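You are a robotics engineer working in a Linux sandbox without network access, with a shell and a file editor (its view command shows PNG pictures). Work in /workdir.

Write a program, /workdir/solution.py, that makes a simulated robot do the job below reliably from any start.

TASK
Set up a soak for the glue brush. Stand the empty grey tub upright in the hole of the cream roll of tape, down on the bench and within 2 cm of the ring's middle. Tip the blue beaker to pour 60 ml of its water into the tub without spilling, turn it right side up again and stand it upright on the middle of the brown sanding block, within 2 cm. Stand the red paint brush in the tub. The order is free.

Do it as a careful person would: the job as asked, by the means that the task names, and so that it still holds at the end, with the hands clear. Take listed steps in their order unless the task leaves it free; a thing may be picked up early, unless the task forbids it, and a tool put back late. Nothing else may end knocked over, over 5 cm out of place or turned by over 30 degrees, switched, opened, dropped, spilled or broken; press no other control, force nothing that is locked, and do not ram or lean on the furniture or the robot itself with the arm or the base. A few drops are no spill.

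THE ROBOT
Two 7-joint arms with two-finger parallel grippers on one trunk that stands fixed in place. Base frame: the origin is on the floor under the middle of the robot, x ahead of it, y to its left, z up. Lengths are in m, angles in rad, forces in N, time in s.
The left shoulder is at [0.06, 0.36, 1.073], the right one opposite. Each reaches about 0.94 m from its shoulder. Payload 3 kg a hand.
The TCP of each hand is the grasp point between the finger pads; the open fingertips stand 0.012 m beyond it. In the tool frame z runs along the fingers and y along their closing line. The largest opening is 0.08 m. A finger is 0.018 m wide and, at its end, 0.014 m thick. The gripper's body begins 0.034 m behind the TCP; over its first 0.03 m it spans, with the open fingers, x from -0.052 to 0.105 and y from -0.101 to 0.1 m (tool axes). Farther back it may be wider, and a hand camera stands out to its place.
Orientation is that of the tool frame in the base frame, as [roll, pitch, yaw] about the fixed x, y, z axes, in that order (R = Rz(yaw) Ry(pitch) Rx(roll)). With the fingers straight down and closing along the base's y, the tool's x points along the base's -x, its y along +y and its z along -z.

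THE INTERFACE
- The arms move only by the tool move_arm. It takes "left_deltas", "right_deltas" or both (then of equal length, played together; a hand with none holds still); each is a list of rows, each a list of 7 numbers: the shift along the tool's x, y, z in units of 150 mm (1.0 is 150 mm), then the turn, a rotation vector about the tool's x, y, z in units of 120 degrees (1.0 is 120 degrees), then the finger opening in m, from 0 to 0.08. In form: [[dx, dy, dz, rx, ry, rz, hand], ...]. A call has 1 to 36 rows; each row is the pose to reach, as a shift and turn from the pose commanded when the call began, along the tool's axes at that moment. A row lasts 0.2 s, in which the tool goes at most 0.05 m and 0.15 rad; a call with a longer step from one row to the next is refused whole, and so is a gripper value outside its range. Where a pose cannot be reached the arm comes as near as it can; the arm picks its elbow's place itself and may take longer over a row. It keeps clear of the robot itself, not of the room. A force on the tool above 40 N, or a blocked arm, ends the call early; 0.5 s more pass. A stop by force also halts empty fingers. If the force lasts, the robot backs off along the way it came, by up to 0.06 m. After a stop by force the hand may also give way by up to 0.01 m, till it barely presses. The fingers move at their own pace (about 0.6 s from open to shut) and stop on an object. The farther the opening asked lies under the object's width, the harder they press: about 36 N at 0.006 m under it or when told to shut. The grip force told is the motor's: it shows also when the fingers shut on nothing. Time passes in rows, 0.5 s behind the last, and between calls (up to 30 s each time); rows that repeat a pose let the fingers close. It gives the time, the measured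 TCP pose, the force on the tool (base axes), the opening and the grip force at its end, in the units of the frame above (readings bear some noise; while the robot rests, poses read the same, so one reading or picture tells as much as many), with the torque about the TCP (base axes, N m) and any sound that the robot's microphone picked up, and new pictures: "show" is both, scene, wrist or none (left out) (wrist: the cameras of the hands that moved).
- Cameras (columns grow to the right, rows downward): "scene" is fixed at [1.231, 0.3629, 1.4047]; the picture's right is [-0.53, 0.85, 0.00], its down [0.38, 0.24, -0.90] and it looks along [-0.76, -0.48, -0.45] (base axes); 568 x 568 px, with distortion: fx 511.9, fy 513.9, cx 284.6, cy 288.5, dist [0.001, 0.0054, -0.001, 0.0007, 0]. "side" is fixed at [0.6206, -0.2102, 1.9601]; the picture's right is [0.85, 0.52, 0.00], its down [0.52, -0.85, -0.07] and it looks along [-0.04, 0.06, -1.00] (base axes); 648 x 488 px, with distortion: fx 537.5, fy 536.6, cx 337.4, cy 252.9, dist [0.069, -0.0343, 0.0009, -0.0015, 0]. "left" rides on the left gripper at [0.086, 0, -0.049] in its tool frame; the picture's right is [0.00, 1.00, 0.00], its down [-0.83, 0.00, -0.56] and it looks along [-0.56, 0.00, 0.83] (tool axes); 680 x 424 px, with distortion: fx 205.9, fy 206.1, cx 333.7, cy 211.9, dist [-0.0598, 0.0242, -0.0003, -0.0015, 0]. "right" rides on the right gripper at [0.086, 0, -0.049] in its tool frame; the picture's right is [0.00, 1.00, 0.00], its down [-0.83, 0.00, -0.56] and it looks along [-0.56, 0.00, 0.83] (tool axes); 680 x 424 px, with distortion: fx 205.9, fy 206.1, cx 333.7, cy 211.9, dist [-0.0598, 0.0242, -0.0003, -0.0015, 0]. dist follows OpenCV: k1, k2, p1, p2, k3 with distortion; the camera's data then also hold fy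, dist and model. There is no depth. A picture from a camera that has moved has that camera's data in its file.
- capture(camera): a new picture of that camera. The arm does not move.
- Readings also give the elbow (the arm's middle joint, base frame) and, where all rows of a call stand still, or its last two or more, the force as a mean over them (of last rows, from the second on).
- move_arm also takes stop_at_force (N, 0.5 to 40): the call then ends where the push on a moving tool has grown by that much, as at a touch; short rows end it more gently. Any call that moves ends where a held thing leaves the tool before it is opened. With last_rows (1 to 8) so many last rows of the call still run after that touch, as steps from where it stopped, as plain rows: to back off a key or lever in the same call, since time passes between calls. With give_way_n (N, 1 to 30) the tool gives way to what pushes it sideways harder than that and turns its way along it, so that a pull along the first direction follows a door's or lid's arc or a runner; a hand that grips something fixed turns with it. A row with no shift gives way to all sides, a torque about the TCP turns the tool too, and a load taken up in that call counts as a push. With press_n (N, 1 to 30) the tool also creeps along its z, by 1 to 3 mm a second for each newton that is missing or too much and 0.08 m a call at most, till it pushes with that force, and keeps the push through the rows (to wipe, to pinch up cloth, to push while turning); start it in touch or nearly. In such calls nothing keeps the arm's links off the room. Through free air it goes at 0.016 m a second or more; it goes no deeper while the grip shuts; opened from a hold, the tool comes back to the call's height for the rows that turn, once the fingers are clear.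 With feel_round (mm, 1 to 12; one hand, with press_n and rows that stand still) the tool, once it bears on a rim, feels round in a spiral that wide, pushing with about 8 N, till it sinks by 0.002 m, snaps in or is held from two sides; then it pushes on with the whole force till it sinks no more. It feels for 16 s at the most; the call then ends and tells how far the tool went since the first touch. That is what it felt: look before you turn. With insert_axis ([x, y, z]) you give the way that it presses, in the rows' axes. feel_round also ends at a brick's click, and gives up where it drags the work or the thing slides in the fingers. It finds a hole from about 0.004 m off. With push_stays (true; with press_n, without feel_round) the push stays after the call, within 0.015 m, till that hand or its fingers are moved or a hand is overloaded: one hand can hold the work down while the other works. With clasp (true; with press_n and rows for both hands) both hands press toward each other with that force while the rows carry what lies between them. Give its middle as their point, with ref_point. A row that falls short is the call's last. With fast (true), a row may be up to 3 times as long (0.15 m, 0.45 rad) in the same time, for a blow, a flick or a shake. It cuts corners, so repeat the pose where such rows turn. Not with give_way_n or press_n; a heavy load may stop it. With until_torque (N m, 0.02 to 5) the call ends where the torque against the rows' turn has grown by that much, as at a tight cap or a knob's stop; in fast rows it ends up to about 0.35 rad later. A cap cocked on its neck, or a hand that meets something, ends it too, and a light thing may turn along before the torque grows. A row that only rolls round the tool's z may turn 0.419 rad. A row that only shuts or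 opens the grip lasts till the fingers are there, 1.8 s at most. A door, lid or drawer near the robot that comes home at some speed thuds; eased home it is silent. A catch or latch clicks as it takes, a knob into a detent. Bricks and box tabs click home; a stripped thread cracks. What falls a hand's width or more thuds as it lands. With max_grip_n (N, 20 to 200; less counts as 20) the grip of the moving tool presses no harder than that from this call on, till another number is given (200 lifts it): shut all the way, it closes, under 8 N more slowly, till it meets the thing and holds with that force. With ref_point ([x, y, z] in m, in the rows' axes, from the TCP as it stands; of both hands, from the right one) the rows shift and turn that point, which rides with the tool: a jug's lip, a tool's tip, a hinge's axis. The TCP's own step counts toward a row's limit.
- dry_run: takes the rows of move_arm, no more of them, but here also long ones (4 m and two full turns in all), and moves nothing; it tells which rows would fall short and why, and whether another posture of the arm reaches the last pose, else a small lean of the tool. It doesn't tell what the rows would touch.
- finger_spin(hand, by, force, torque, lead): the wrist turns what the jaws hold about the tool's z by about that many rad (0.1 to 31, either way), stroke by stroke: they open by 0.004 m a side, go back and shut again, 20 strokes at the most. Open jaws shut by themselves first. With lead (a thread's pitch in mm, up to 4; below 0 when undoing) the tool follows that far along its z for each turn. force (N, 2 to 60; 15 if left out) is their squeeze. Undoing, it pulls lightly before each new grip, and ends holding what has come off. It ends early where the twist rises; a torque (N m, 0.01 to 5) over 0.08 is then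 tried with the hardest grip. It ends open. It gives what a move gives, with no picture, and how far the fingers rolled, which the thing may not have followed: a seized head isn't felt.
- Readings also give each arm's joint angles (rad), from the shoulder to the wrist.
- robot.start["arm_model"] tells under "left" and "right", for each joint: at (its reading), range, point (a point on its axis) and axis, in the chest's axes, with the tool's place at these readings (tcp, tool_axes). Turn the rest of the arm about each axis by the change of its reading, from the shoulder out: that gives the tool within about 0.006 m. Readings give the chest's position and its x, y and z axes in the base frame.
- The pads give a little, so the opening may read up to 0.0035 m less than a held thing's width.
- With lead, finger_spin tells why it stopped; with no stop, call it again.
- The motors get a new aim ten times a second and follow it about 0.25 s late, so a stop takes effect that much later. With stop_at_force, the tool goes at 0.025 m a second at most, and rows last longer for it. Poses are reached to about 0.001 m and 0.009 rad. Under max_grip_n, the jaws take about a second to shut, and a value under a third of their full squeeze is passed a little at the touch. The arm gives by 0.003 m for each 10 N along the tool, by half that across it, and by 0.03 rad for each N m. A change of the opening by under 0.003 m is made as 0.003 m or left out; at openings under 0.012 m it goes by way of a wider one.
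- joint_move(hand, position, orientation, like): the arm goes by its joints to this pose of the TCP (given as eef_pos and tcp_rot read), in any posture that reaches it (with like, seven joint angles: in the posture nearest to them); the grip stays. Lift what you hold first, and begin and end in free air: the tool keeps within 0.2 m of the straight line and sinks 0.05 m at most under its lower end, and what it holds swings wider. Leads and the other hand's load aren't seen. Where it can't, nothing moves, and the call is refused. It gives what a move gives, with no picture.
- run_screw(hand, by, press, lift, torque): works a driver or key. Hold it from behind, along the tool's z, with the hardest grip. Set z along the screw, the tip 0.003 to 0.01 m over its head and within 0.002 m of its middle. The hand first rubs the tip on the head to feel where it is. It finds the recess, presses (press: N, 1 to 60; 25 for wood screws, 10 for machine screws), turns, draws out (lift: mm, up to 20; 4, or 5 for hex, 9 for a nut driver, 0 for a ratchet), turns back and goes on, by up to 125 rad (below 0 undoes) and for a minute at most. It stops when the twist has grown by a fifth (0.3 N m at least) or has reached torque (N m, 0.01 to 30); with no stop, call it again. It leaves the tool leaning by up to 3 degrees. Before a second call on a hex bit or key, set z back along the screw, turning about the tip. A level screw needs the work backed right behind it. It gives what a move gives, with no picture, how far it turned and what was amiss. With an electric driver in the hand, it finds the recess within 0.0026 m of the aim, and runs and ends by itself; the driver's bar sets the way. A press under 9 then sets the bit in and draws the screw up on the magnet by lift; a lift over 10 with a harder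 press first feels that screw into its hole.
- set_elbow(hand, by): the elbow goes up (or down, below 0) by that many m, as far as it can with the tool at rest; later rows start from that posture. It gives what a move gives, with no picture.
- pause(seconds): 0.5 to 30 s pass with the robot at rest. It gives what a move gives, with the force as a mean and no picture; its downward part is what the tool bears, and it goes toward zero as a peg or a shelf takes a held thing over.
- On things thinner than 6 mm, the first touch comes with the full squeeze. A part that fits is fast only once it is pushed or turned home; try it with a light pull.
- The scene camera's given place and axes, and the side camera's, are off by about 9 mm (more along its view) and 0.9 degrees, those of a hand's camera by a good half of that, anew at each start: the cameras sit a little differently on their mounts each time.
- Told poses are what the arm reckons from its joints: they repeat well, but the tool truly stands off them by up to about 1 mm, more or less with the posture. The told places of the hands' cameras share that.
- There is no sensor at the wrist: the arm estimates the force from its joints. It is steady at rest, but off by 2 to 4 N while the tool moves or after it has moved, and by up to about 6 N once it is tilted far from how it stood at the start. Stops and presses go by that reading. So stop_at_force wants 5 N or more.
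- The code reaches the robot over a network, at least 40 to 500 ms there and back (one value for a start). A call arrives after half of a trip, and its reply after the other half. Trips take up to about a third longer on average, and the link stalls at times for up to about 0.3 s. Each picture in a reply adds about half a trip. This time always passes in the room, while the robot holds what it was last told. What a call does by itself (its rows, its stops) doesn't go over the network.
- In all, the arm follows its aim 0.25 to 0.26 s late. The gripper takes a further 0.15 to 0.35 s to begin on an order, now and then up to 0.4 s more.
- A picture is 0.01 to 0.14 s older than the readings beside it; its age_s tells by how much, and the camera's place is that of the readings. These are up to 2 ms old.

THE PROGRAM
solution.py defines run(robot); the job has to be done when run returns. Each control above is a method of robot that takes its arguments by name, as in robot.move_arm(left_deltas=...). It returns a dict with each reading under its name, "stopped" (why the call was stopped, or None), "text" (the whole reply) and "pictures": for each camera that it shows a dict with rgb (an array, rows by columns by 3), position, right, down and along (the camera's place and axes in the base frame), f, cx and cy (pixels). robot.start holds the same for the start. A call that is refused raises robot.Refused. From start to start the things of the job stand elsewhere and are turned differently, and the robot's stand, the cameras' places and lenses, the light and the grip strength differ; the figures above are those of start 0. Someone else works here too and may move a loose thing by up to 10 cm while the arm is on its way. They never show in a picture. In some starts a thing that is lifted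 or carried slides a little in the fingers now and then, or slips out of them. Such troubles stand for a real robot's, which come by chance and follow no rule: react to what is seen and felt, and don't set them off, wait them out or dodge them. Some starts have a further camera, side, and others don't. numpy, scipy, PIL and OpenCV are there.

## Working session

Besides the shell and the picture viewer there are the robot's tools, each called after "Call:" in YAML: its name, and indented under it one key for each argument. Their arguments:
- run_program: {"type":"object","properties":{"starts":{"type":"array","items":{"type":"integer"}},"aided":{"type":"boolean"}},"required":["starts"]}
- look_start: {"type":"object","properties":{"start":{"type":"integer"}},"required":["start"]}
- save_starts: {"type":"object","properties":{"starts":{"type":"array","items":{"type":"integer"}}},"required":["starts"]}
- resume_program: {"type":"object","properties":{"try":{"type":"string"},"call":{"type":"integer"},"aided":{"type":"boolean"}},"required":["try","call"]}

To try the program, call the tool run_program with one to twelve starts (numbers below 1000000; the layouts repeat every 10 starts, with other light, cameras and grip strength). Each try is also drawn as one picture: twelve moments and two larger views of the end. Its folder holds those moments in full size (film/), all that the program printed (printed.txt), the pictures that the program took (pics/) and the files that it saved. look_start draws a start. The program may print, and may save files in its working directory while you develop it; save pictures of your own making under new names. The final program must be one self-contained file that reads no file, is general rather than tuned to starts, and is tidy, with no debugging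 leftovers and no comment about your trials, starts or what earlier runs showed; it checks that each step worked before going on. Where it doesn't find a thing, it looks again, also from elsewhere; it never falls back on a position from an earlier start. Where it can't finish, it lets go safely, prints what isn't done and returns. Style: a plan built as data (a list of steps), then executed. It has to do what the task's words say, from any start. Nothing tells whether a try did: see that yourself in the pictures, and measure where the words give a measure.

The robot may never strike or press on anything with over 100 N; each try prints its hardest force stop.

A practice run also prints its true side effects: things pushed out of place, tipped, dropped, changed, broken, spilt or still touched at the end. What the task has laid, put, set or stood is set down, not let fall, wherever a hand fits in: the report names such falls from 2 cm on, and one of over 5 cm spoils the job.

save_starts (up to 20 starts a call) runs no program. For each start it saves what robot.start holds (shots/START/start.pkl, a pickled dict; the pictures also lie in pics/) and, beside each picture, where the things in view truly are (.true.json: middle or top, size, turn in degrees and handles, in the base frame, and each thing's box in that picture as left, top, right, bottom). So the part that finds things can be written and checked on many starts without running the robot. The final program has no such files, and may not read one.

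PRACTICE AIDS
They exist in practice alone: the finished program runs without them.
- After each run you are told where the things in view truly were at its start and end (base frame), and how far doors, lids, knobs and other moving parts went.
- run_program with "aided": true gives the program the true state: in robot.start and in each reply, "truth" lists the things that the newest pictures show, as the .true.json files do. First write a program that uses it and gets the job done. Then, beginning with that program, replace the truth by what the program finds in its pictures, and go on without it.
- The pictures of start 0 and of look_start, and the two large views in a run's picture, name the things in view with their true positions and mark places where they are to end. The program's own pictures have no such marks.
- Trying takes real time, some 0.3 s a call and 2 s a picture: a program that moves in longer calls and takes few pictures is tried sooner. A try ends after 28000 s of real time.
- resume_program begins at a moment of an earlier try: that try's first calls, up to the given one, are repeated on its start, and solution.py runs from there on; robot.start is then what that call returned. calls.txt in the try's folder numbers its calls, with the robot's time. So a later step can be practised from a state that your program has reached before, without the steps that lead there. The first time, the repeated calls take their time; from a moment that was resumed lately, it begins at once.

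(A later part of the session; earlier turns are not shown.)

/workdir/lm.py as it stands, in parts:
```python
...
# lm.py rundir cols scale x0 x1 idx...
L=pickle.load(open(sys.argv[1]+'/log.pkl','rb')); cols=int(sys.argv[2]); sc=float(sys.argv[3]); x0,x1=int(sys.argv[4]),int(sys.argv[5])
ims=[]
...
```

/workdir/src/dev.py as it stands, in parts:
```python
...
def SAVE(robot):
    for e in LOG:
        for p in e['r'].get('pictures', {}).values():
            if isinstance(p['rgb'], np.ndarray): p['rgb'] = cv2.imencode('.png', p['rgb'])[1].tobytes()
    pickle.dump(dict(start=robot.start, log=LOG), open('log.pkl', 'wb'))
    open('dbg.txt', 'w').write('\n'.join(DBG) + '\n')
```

Call:
run_program:
  starts: [1,3]
  aided: true

```text
start 1: the program ran to its end; ended at 148 s after 93 calls; force stops 0; side effects: none; picture: runs/007_start1/film.png
truly, at the start (base frame, m): glue tub middle [0.752, -0.197, 0.893], turned 58.0 degrees; workbench top top [0.952, 0.0, 0.85], turned -180.0 degrees; water beaker middle [0.596, 0.187, 0.89], turned 160.0 degrees; sanding block middle [0.741, 0.338, 0.865], turned -36.0 degrees; paint brush middle [0.711, -0.558, 0.857], turned 106.0 degrees; masking tape middle [0.678, 0.038, 0.862], turned -180.0 degrees; cam bolt middle [0.924, 0.21, 0.874], turned -89.0 degrees; drawer runner middle [0.871, 0.0, 0.867], turned -91.0 degrees; bolted drawer front middle [0.917, 0.345, 0.856], turned -89.0 degrees
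truly, at the end (base frame, m): glue tub middle [0.678, 0.038, 0.893], turned 58.0 degrees; workbench top top [0.952, 0.0, 0.85], turned -180.0 degrees; water beaker middle [0.741, 0.338, 0.92], turned 160.0 degrees; sanding block middle [0.741, 0.338, 0.865], turned -36.0 degrees; paint brush middle [0.697, 0.025, 0.929], turned 145.0 degrees
truly, parts that move: left bench drawer slides from 0 (shut) to 380 (open) mm: 0 at the start, 0 to 0 on the way, 0 at the end; side panel runner roller turns from 0 (shut) to 360 (open) degrees: 0 at the start, 0 to 0 on the way, 0 at the end; right bench drawer slides from 0 (shut) to 380 (open) mm: 0 at the start, 0 to 0 on the way, 0 at the end; screwdriver bit turns from 0 (shut) to 360 (open) degrees: 0 at the start, 0 to 0 on the way, 0 at the end; clutch collar turns from 0 (shut) to 315 (open) degrees: 315 at the start, 315 to 315 on the way, 315 at the end; screwdriver trigger slides from 0 (shut) to 7 (open) mm: -0 at the start, -0 to -0 on the way, -0 at the end; direction switch slides from 0 (shut) to 12 (open) mm: 0 at the start, 0 to 0 on the way, 0 at the end; drawer box right wheel turns from 0 (shut) to 360 (open) degrees: 0 at the start, 0 to 0 on the way, 0 at the end
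seat True 9.999999999998899e-05
pour [-128.  -20.] 0.6890837407712915
MOVED beaker [0.741, 0.338, 0.928] [0.741, 0.338, 0.92] 0 at beaker_done 67
brush [ 0. -8.] 0.7546336386390053
MOVED brush [0.698, 0.025, 0.94] [0.697, 0.025, 0.929] 57 at brush_free 86
{'tub': ([0.678, 0.038, 0.893], 0), 'beaker': ([0.741, 0.338, 0.92], 0), 'block': ([0.741, 0.338, 0.865], 0), 'brush': ([0.697, 0.025, 0.929], 57), 'ring': ([0.678, 0.038, 0.862], 0)}

start 3: the program ran to its end; ended at 156 s after 92 calls; force stops 0; side effects: none; picture: runs/007_start3/film.png
truly, at the start (base frame, m): glue tub middle [0.685, -0.196, 0.893], turned -149.0 degrees; workbench top top [0.902, -0.05, 0.85], turned -180.0 degrees; water beaker middle [0.581, 0.157, 0.89], turned 87.0 degrees; sanding block middle [0.618, 0.279, 0.865], turned 110.0 degrees; paint brush middle [0.599, -0.568, 0.857], turned 47.0 degrees; masking tape middle [0.687, 0.105, 0.862], turned -180.0 degrees
truly, at the end (base frame, m): glue tub middle [0.687, 0.105, 0.893], turned -148.0 degrees; workbench top top [0.902, -0.05, 0.85], turned -180.0 degrees; water beaker middle [0.618, 0.279, 0.92], turned 77.0 degrees; sanding block middle [0.618, 0.279, 0.865], turned 110.0 degrees; paint brush middle [0.707, 0.092, 0.929], turned 146.0 degrees; inspection sticker middle [0.823, -0.485, 0.862], turned -83.0 degrees
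truly, parts that move: right cam lock turns from 0 (shut) to 185 (open) degrees: 0 at the start, 0 to 0 on the way, 0 at the end; left bench drawer slides from 0 (shut) to 380 (open) mm: 0 at the start, 0 to 0 on the way, 0 at the end; drawer box right wheel turns from 0 (shut) to 360 (open) degrees: 0 at the start, 0 to 0 on the way, 0 at the end; side panel runner roller turns from 0 (shut) to 360 (open) degrees: 0 at the start, 0 to 0 on the way, 0 at the end; right bench drawer slides from 0 (shut) to 380 (open) mm: 0 at the start, 0 to 0 on the way, 0 at the end; screwdriver bit turns from 0 (shut) to 360 (open) degrees: 0 at the start, 0 to 0 on the way, 0 at the end; screwdriver trigger slides from 0 (shut) to 7 (open) mm: -0 at the start, -0 to -0 on the way, -0 at the end; direction switch slides from 0 (shut) to 12 (open) mm: 0 at the start, 0 to 0 on the way, 0 at the end
seat True 0.0
pour [-121.  -20.] 0.6455053754525424
MOVED beaker [0.618, 0.279, 0.928] [0.618, 0.279, 0.92] 0 at beaker_done 66
brush [ 0. -8.] 0.5922085337690094
MOVED brush [0.708, 0.091, 0.94] [0.707, 0.092, 0.929] 57 at brush_free 85
{'tub': ([0.687, 0.105, 0.893], 0), 'beaker': ([0.618, 0.279, 0.92], 0), 'block': ([0.618, 0.279, 0.865], 0), 'brush': ([0.707, 0.092, 0.929], 57), 'ring': ([0.688, 0.105, 0.862], 0)}
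```

View /workdir/runs/007_start1/film.png

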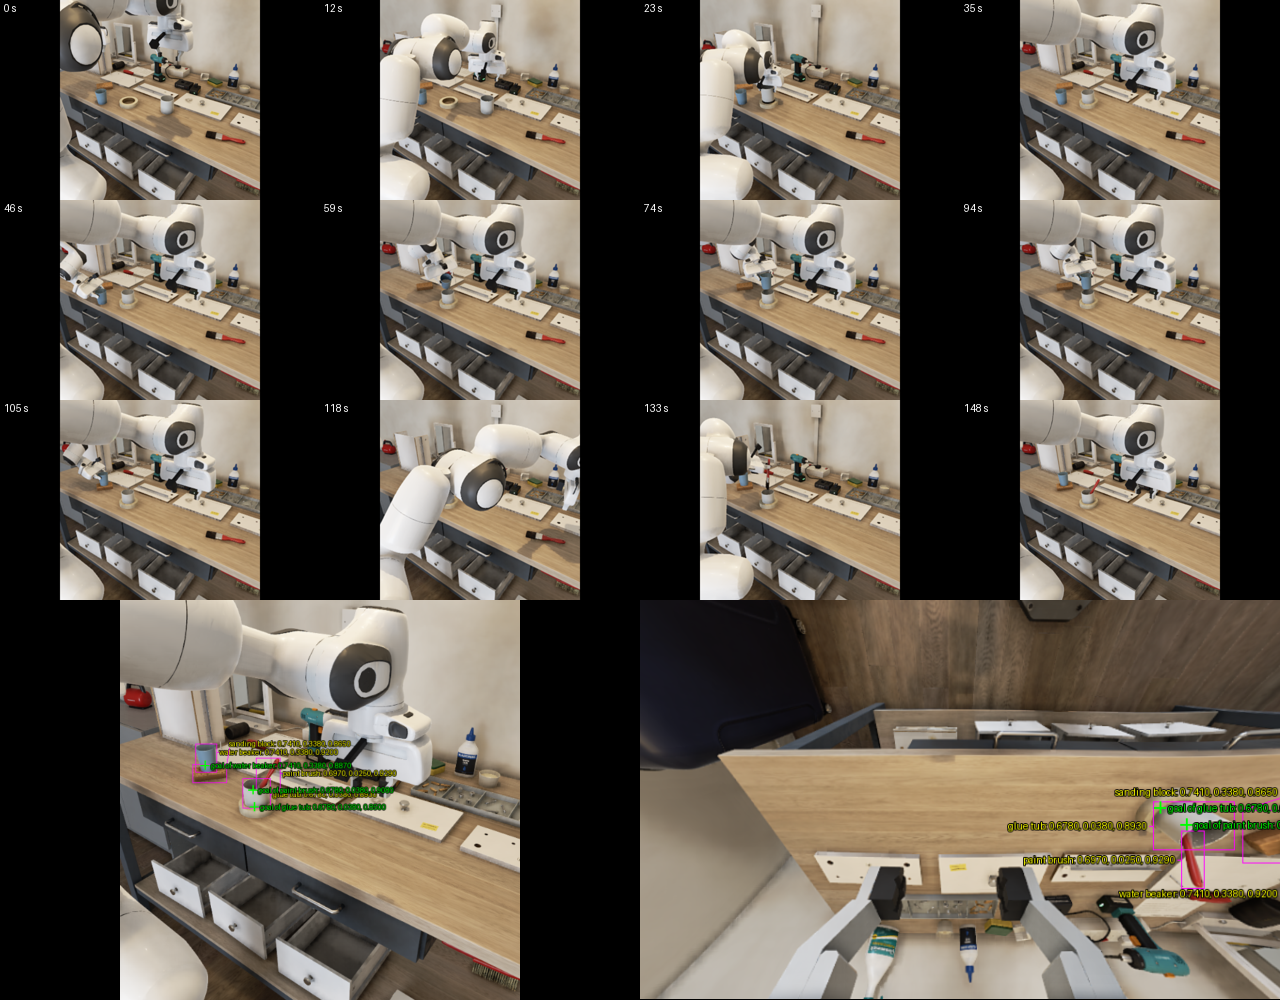

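```bash
cd /workdir; cat > dl.py <<'EOF'
import pickle,cv2,numpy as np,sys,glob
def load(d):
    D=pickle.load(open(d+'/log.pkl','rb'))
    for e in D['log']:
        for p in e['r'].get('pictures',{}).values():
            if isinstance(p['rgb'],bytes): p['rgb']=cv2.imdecode(np.frombuffer(p['rgb'],np.uint8),1)
    return D
def shots(D): return [(i+1,e) for i,e in enumerate(D['log']) if e['r'].get('pictures')]
def sheet(ims,cols,out='v/a.png'):
    h=max(i.shape[0] for i in ims); w=max(i.shape[1] for i in ims)
    ims=[cv2.copyMakeBorder(i,0,h-i.shape[0],0,w-i.shape[1],0) for i in ims]
    while len(ims)%cols: ims.append(np.zeros_like(ims[0]))
    cv2.imwrite(out,np.vstack([np.hstack(ims[k:k+cols]) for k in range(0,len(ims),cols)]))
def tile(rgb,label,sc=1,box=None):
    im=rgb[:,:,::-1] if box is None else rgb[box[1]:box[3],box[0]:box[2],::-1]
    im=cv2.resize(np.ascontiguousarray(im),None,fx=sc,fy=sc,interpolation=cv2.INTER_CUBIC if sc>1 else cv2.INTER_AREA); cv2.putText(im,label,(4,13),0,0.45,(0,255,0),1); return im
if __name__=='__main__':
    # dl.py dirs(comma) cols scale x0,y0,x1,y1 tags...
    ims=[]
    for d in sys.argv[1].split(','):
      for dd in sorted(glob.glob('runs/'+d)):
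        D=load(dd)
        for i,e in shots(D):
            if e['tag'] in sys.argv[5:] or str(i) in sys.argv[5:]:
                ims.append(tile(list(e['r']['pictures'].values())[0]['rgb'],f"{dd.split('start')[1]} {i} {e['tag']}",float(sys.argv[3]),list(map(int,sys.argv[4].split(',')))))
    sheet(ims,int(sys.argv[2]))
EOF
grep "look" runs/007_start1/dbg.txt | tr -s ' ' | tr '\n' ';'; python3 dl.py 007_start1 4 0.9 140,0,540,424 beaker_mid beaker_low block_view block_near brush_low brush_held brush_lift brush_over brush_in brush_free brush_back brush_done
```

```text
16 look tub_held in hand [-0. -0. 22.7] tilt 0;18 look tub_lift in hand [-0.1 -0.1 23.3] tilt 0;20 look tub_over in hand [-0.2 -0.3 23.7] tilt 0;22 look tub_near in hand [-0.3 0. 23.4] tilt 0;24 look tub_in in hand [-0.4 0.2 23.8] tilt 0;39 look beaker_held in hand [-19.7 -0.2 16.8] tilt 0;41 look beaker_lift in hand [-19.2 0.4 16.5] tilt 0;43 look up0 in hand [-19.2 0.5 16.8] tilt 0;45 look t20 in hand [-20. -0.3 16.7] tilt 20;47 look t35 in hand [-19.1 0. 16.5] tilt 35;50 look t58 in hand [-19.8 0.2 17. ] tilt 58;52 look up1 in hand [-19.3 0.2 17.1] tilt 0;55 look t66 in hand [-19.3 0.5 16.2] tilt 66;57 look t35b in hand [-19.2 0.2 17.2] tilt 35;59 look up2 in hand [-19.6 -0.1 17.3] tilt 0;61 look block_view in hand [-19.7 0.1 17.4] tilt 0;63 look block_near in hand [-19.9 -0.1 17.2] tilt 0;77 look brush_held in hand [-51.8 0.1 14.4] tilt 1;79 look brush_lift in hand [-51.2 0.3 14.5] tilt 2;81 look brush_over in hand [-51.2 -0.2 14.7] tilt 82;83 look brush_mid in hand [-51.7 0.3 15.4] tilt 82;85 look brush_in in hand [-51.8 -0.2 14.6] tilt 74;
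```

View /workdir/v/a.png

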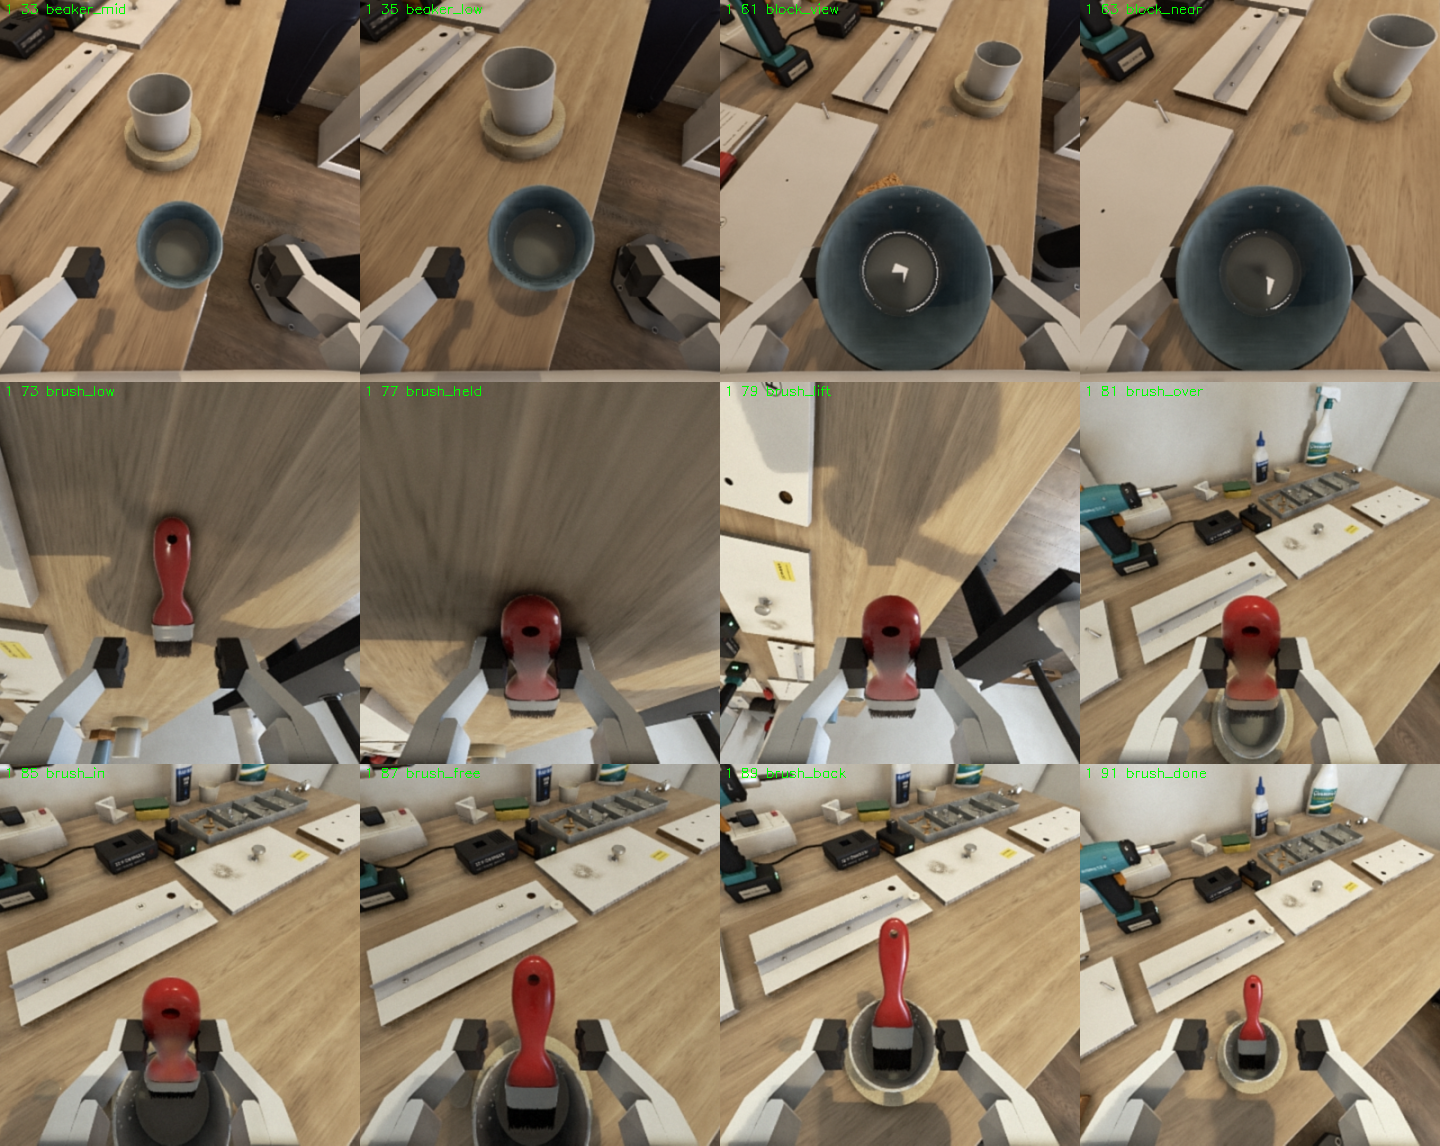

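```bash
cd /workdir && ls && cat src/a_head.py src/b_arm.py
```

```text
camlib.py
dl.py
e1.py
e2.py
e3.py
e4.py
e5.py
fx2.pkl
kin.py
lib0.py
lm.py
mont.py
pics
runs
shots
solution.py
src
start0
t1.py
t2.py
t3.py
t4.py
v
"""Set up a soak for the glue brush.

The tub goes into the tape ring, 60 ml of water are poured into it, the beaker is stood on the
sanding block and the brush in the tub. Everything is found with the two hand cameras.
Lengths are in m, angles in rad and volumes in ml.
"""
from collections import namedtuple
from itertools import product

import cv2
import numpy as np
from scipy import ndimage
from scipy.optimize import brentq, least_squares, minimize
from scipy.spatial.transform import Rotation

rad = np.radians
UP = np.array([0.0, 0.0, 1.0])

DOSE = 60.0
BENCH_GUESS = 0.85
TUB_R, TUB_H, TUB_FLOOR = 0.0375, 0.085, 0.004
RING_R, RING_CORE_R, RING_HOLE_R, RING_H = 0.056, 0.041, 0.038, 0.025
BEAKER_R, BEAKER_FOOT_R, BEAKER_H = 0.0335, 0.0268, 0.080
BLOCK_SIZE = np.array([0.110, 0.062, 0.030])
BRUSH_LENGTH, BRUSH_HALF_THICK = 0.176, 0.006
OPEN = 0.08


class Setback(Exception):
    """A step did not work out; it may be tried again."""


# ---------------------------------------------------------------- geometry

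def unit(v):
    return v / np.linalg.norm(v, axis=-1, keepdims=True)


def level(heading):
    return np.array([np.cos(heading), np.sin(heading), 0.0])


def bearing(v):
    return np.arctan2(v[1], v[0])


def turn(rotvec):
    return Rotation.from_rotvec(rotvec).as_matrix()


def rotvec_of(matrix):
    return Rotation.from_matrix(matrix).as_rotvec()


def apart(a, b):
    """Distance of two points as seen from above."""
    return np.hypot(a[0] - b[0], a[1] - b[1])


def at_height(point, z):
    return np.array([point[0], point[1], z])


class Pose(namedtuple("Pose", "p R")):
    """A rigid placement: origin p and axes R (as columns)."""

    def __matmul__(self, other):
        return Pose(self.p + self.R @ other.p, self.R @ other.R)

    def inverse(self):
        return Pose(-self.R.T @ self.p, self.R.T)

    def place(self, points):
        return np.asarray(points) @ self.R.T + self.p

    def shifted(self, by):
        return Pose(self.p + by, self.R)

    def toward(self, other, share):
        spin = turn(share * rotvec_of(self.R.T @ other.R))
        return Pose(self.p + share * (other.p - self.p), self.R @ spin)

    def gap(self, other):
        return np.linalg.norm(other.p - self.p), np.linalg.norm(rotvec_of(self.R.T @ other.R))


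def tool_axes(heading, lean=0.0):
    """Fingers down with the camera toward `heading`; `lean` swings the fingertips that way."""
    z = level(heading) * np.sin(lean) - UP * np.cos(lean)
    x = level(heading) * np.cos(lean) + UP * np.sin(lean)
    return np.column_stack([x, np.cross(z, x), z])


def box_points(xs, ys, zs):
    return np.array(list(product(xs, ys, zs)), float)


# ---------------------------------------------------------------- the arms

HAND_HULL = np.vstack([
    box_points([-0.022, 0.022], np.linspace(-0.101, 0.101, 9), [-0.034]),
    box_points([-0.032, 0.032], np.linspace(-0.101, 0.101, 9), [-0.06, -0.10]),
    box_points([-0.052], [-0.025, 0, 0.025], [-0.034, -0.08]),
    box_points([0.068, 0.105], [-0.02, 0, 0.02], [-0.034, -0.07]),
    box_points([-0.045, 0.045], [-0.045, 0.045], [-0.14, -0.2]),
])
FINGER_HULL = np.vstack([box_points([-0.009, 0.009], [-0.054, -0.04, 0.04, 0.054], [0.012]),
                         box_points([-0.011, 0.011], [-0.066, 0.066], [-0.025])])
WRIST_RADIUS = 0.075


class Chain:
    """Forward and inverse kinematics of one arm, for many postures at once."""

    def __init__(self, start, side):
        model, chest = start["arm_model"][side], np.array(start["chest position"])
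        self.home = np.array(model["at"])
        self.low, self.high = np.array(model["range"]).T
        self.points = np.array(model["point"]) + chest
        self.axes = unit(np.array(model["axis"]))
        self.tool = Pose(np.array(model["tcp"]) + chest, np.array(model["tool_axes"]).T)

    def forward(self, q):
        """Tool origins, tool axes, joint points and Jacobians (turns weighted by 0.3 m)."""
        R, t = np.tile(np.eye(3), (len(q), 1, 1)), np.zeros((len(q), 3))
        points, axes = [], []
        for point, axis, angle in zip(self.points, self.axes, (q - self.home).T):
            points.append(R @ point + t)
            axes.append(R @ axis)
            R = R @ turn(angle[:, None] * axis)
            t = points[-1] - R @ point
        points, axes, p = np.stack(points, 1), np.stack(axes, 1), R @ self.tool.p + t
        jacobian = np.concatenate([np.cross(axes, p[:, None] - points), 0.3 * axes], 2)
        return p, R @ self.tool.R, points, jacobian.transpose(0, 2, 1)

    def margins(self, q):
        return np.minimum(q - self.low, self.high - q)

    def solve(self, q, p, R, rounds):
        """Move the postures q toward the poses (p, R); also gives what is left of the way."""
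        for _ in range(rounds):
            here, axes, _, jacobian = self.forward(q)
            miss = np.hstack([p - here, 0.3 * rotvec_of(R @ axes.transpose(0, 2, 1))])
            free = jacobian * np.clip(self.margins(q) / 0.5, 0.05, 1)[:, None]
            system = free @ jacobian.transpose(0, 2, 1) + 2e-4 * np.eye(6)
            step = (free.transpose(0, 2, 1) @ np.linalg.solve(system, miss[..., None]))[..., 0]
            step /= np.maximum(1, np.abs(step).max(1, keepdims=True) / 0.3)
            q = np.clip(q + step, self.low, self.high)
        return q, np.linalg.norm(miss, axis=1)


Route = namedtuple("Route", "tag poses extra", defaults=[0.0])
Choice = namedtuple("Choice", "tag poses posture cost")


def clearance(points, posts, floor):
    """Least distance from each set of points to the floor and to upright posts (x, y, radius, top)."""
    least = points[..., 2].min(-1) - floor
    for x, y, radius, top in posts:
        out = np.hypot(points[..., 0] - x, points[..., 1] - y) - radius
        over = points[..., 2] - top
        away = np.where((out > 0) & (over > 0), np.hypot(out, over), np.maximum(out, over))
        least = np.minimum(least, away.min(-1))
    return least


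def rate_routes(chain, routes, posts, floor, posture=None, fingers=True):
    """Rank equally long tool routes by reach, joint room and clearance; impossible ones are left out.

    With a posture they are followed from there, otherwise from any elbow-up posture.
    """
    if posture is None:
        seeds = [[0, 0.5, 0, 1.6, q5, 1.0, q7] for q5 in (-1.2, 1.2) for q7 in (-2.6, -0.9, 1.0)]
    else:
        seeds = [posture]
    p = np.repeat([[pose.p for pose in route.poses] for route in routes], len(seeds), 0)
    R = np.repeat([[pose.R for pose in route.poses] for route in routes], len(seeds), 0)
    q, _ = chain.solve(np.tile(seeds, (len(routes), 1)).astype(float), p[:, 0], R[:, 0], 25)
    first, hull = q, np.vstack([HAND_HULL, FINGER_HULL]) if fingers else HAND_HULL
    worst, travel = np.zeros(len(q)), np.zeros(len(q))
    for k in range(p.shape[1]):
        before = q
        q, miss = chain.solve(q, p[:, k], R[:, k], 8)
        _, _, joints, jacobian = chain.forward(q)
        hand = p[:, k, None] + hull @ R[:, k].transpose(0, 2, 1)
        room = np.minimum(clearance(hand, posts, floor),
                          clearance(joints[:, 3:], posts, floor) - WRIST_RADIUS)
        overhang = np.maximum(hand[..., 0].max(1), joints[:, 5:, 0].max(1) + 0.05) - p[:, k, 0]
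        agility = np.linalg.svd(jacobian, compute_uv=False)[:, -1]
        cost = (3 * np.maximum(0, 1 - chain.margins(q).min(1) / 0.45) ** 2
                + 4 * np.maximum(0, 1 - agility / 0.09) ** 2
                + 4 * np.maximum(0, 1 - room / 0.02) ** 2
                + 8 * np.maximum(0, overhang - 0.09) + 0.3 * np.abs(q[:, 2]))
        worst = np.maximum(worst, np.where((miss > 0.0015) | (room < 0.002), np.inf, cost))
        travel += np.abs(q - before).max(1)
    total = worst + 0.15 * travel + np.repeat([route.extra for route in routes], len(seeds))
    return [Choice(routes[i // len(seeds)].tag, routes[i // len(seeds)].poses, first[i], total[i])
            for i in np.argsort(total) if np.isfinite(total[i])]


class Arm:
    """One arm with its gripper; keeps track of the measured and of the commanded pose."""

    def __init__(self, robot, side):
        self.robot, self.side = robot, side
        self.chain = Chain(robot.start, side)
        self.shoulder = self.chain.points[0]
        self.jaws = OPEN
        self.aim = None
        self.note(robot.start)

    def note(self, reply):
        """Take in the readings of a reply."""
        self.stopped = reply["stopped"]
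        axes = Rotation.from_euler("xyz", reply[self.side + "_tcp_rot"]).as_matrix()
        self.pose = Pose(np.array(reply[self.side + "_eef_pos"]), axes)
        self.posture = np.array(reply[self.side + "_joint angles"])
        self.opening = reply[self.side + "_opening"]
        off = np.inf if self.aim is None or self.stopped else np.dot(self.aim.gap(self.pose), [1, 0.15])
        self.aim = self.pose if off > 0.006 else self.aim.toward(self.pose, 0.2)
        TRACE(self, reply)

    def send(self, poses, **options):
        """Play the poses as rows; tells whether the call ran to its end."""
        back = self.aim.inverse()
        steps = [back @ pose for pose in poses]
        rows = [[*(s.p / 0.15), *(rotvec_of(s.R) / rad(120)), self.jaws] for s in steps]
        reply = self.robot.move_arm(**{self.side + "_deltas": np.array(rows).tolist()}, **options)
        self.aim = poses[-1]
        self.note(reply)
        return not self.stopped

    def glide(self, *poses, speed=0.15, spin=0.55, hold=0.0, **options):
        """Go through the poses with a soft start and end; tells whether nothing stopped the arm."""
        keys = [self.aim, *poses]
        gaps = np.array([a.gap(b) for a, b in zip(keys, keys[1:])])
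        times = np.r_[0, np.cumsum(np.max(gaps / [speed, spin], axis=1) + 1e-6)]
        ramp = min(0.6, times[-1])
        count = int(np.ceil((times[-1] + ramp) / 0.2))
        clock = (np.arange(count) + 0.5) * (times[-1] + ramp) / count
        pace = np.minimum(1, np.minimum(clock, clock[::-1]) / ramp)
        marks = np.interp(np.cumsum(pace) / pace.sum() * times[-1], times, np.arange(len(keys)))
        index = np.minimum(marks.astype(int), len(keys) - 2)
        rows = [keys[i].toward(keys[i + 1], mark - i) for i, mark in zip(index, marks)]
        rows += [poses[-1]] * int(round(hold / 0.2))
        return all(self.send(rows[i:i + 36], **options) for i in range(0, len(rows), 36))

    def move(self, *poses, **options):
        """Like glide, but the last pose has to be reached."""
        if not self.glide(*poses, **options):
            raise Setback(f"the {self.side} arm was stopped: {self.stopped}")
        shift, twist = self.pose.gap(poses[-1])
        if shift > 0.008 or twist > 0.05:
            raise Setback(f"the {self.side} arm fell short by {shift * 1000:.0f} mm")

    def swing(self, pose, posture):
        """Go through free air, by the joints, to the pose in the given posture."""
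        try:
            reply = self.robot.joint_move(hand=self.side, position=pose.p.tolist(), like=posture.tolist(),
                                          orientation=Rotation.from_matrix(pose.R).as_euler("xyz").tolist())
        except self.robot.Refused as refusal:
            raise Setback(f"the {self.side} arm could not swing round: {refusal}")
        self.aim = pose
        self.note(reply)
        if self.stopped:
            raise Setback(f"the {self.side} arm was stopped: {self.stopped}")

    def grip(self, opening):
        self.jaws = opening
        self.send([self.aim] * 3)

    def rest(self, seconds):
        self.note(self.robot.pause(seconds=seconds))

    def outward(self, point):
        """Heading from the shoulder to a point."""
        return bearing(point - self.shoulder)
```

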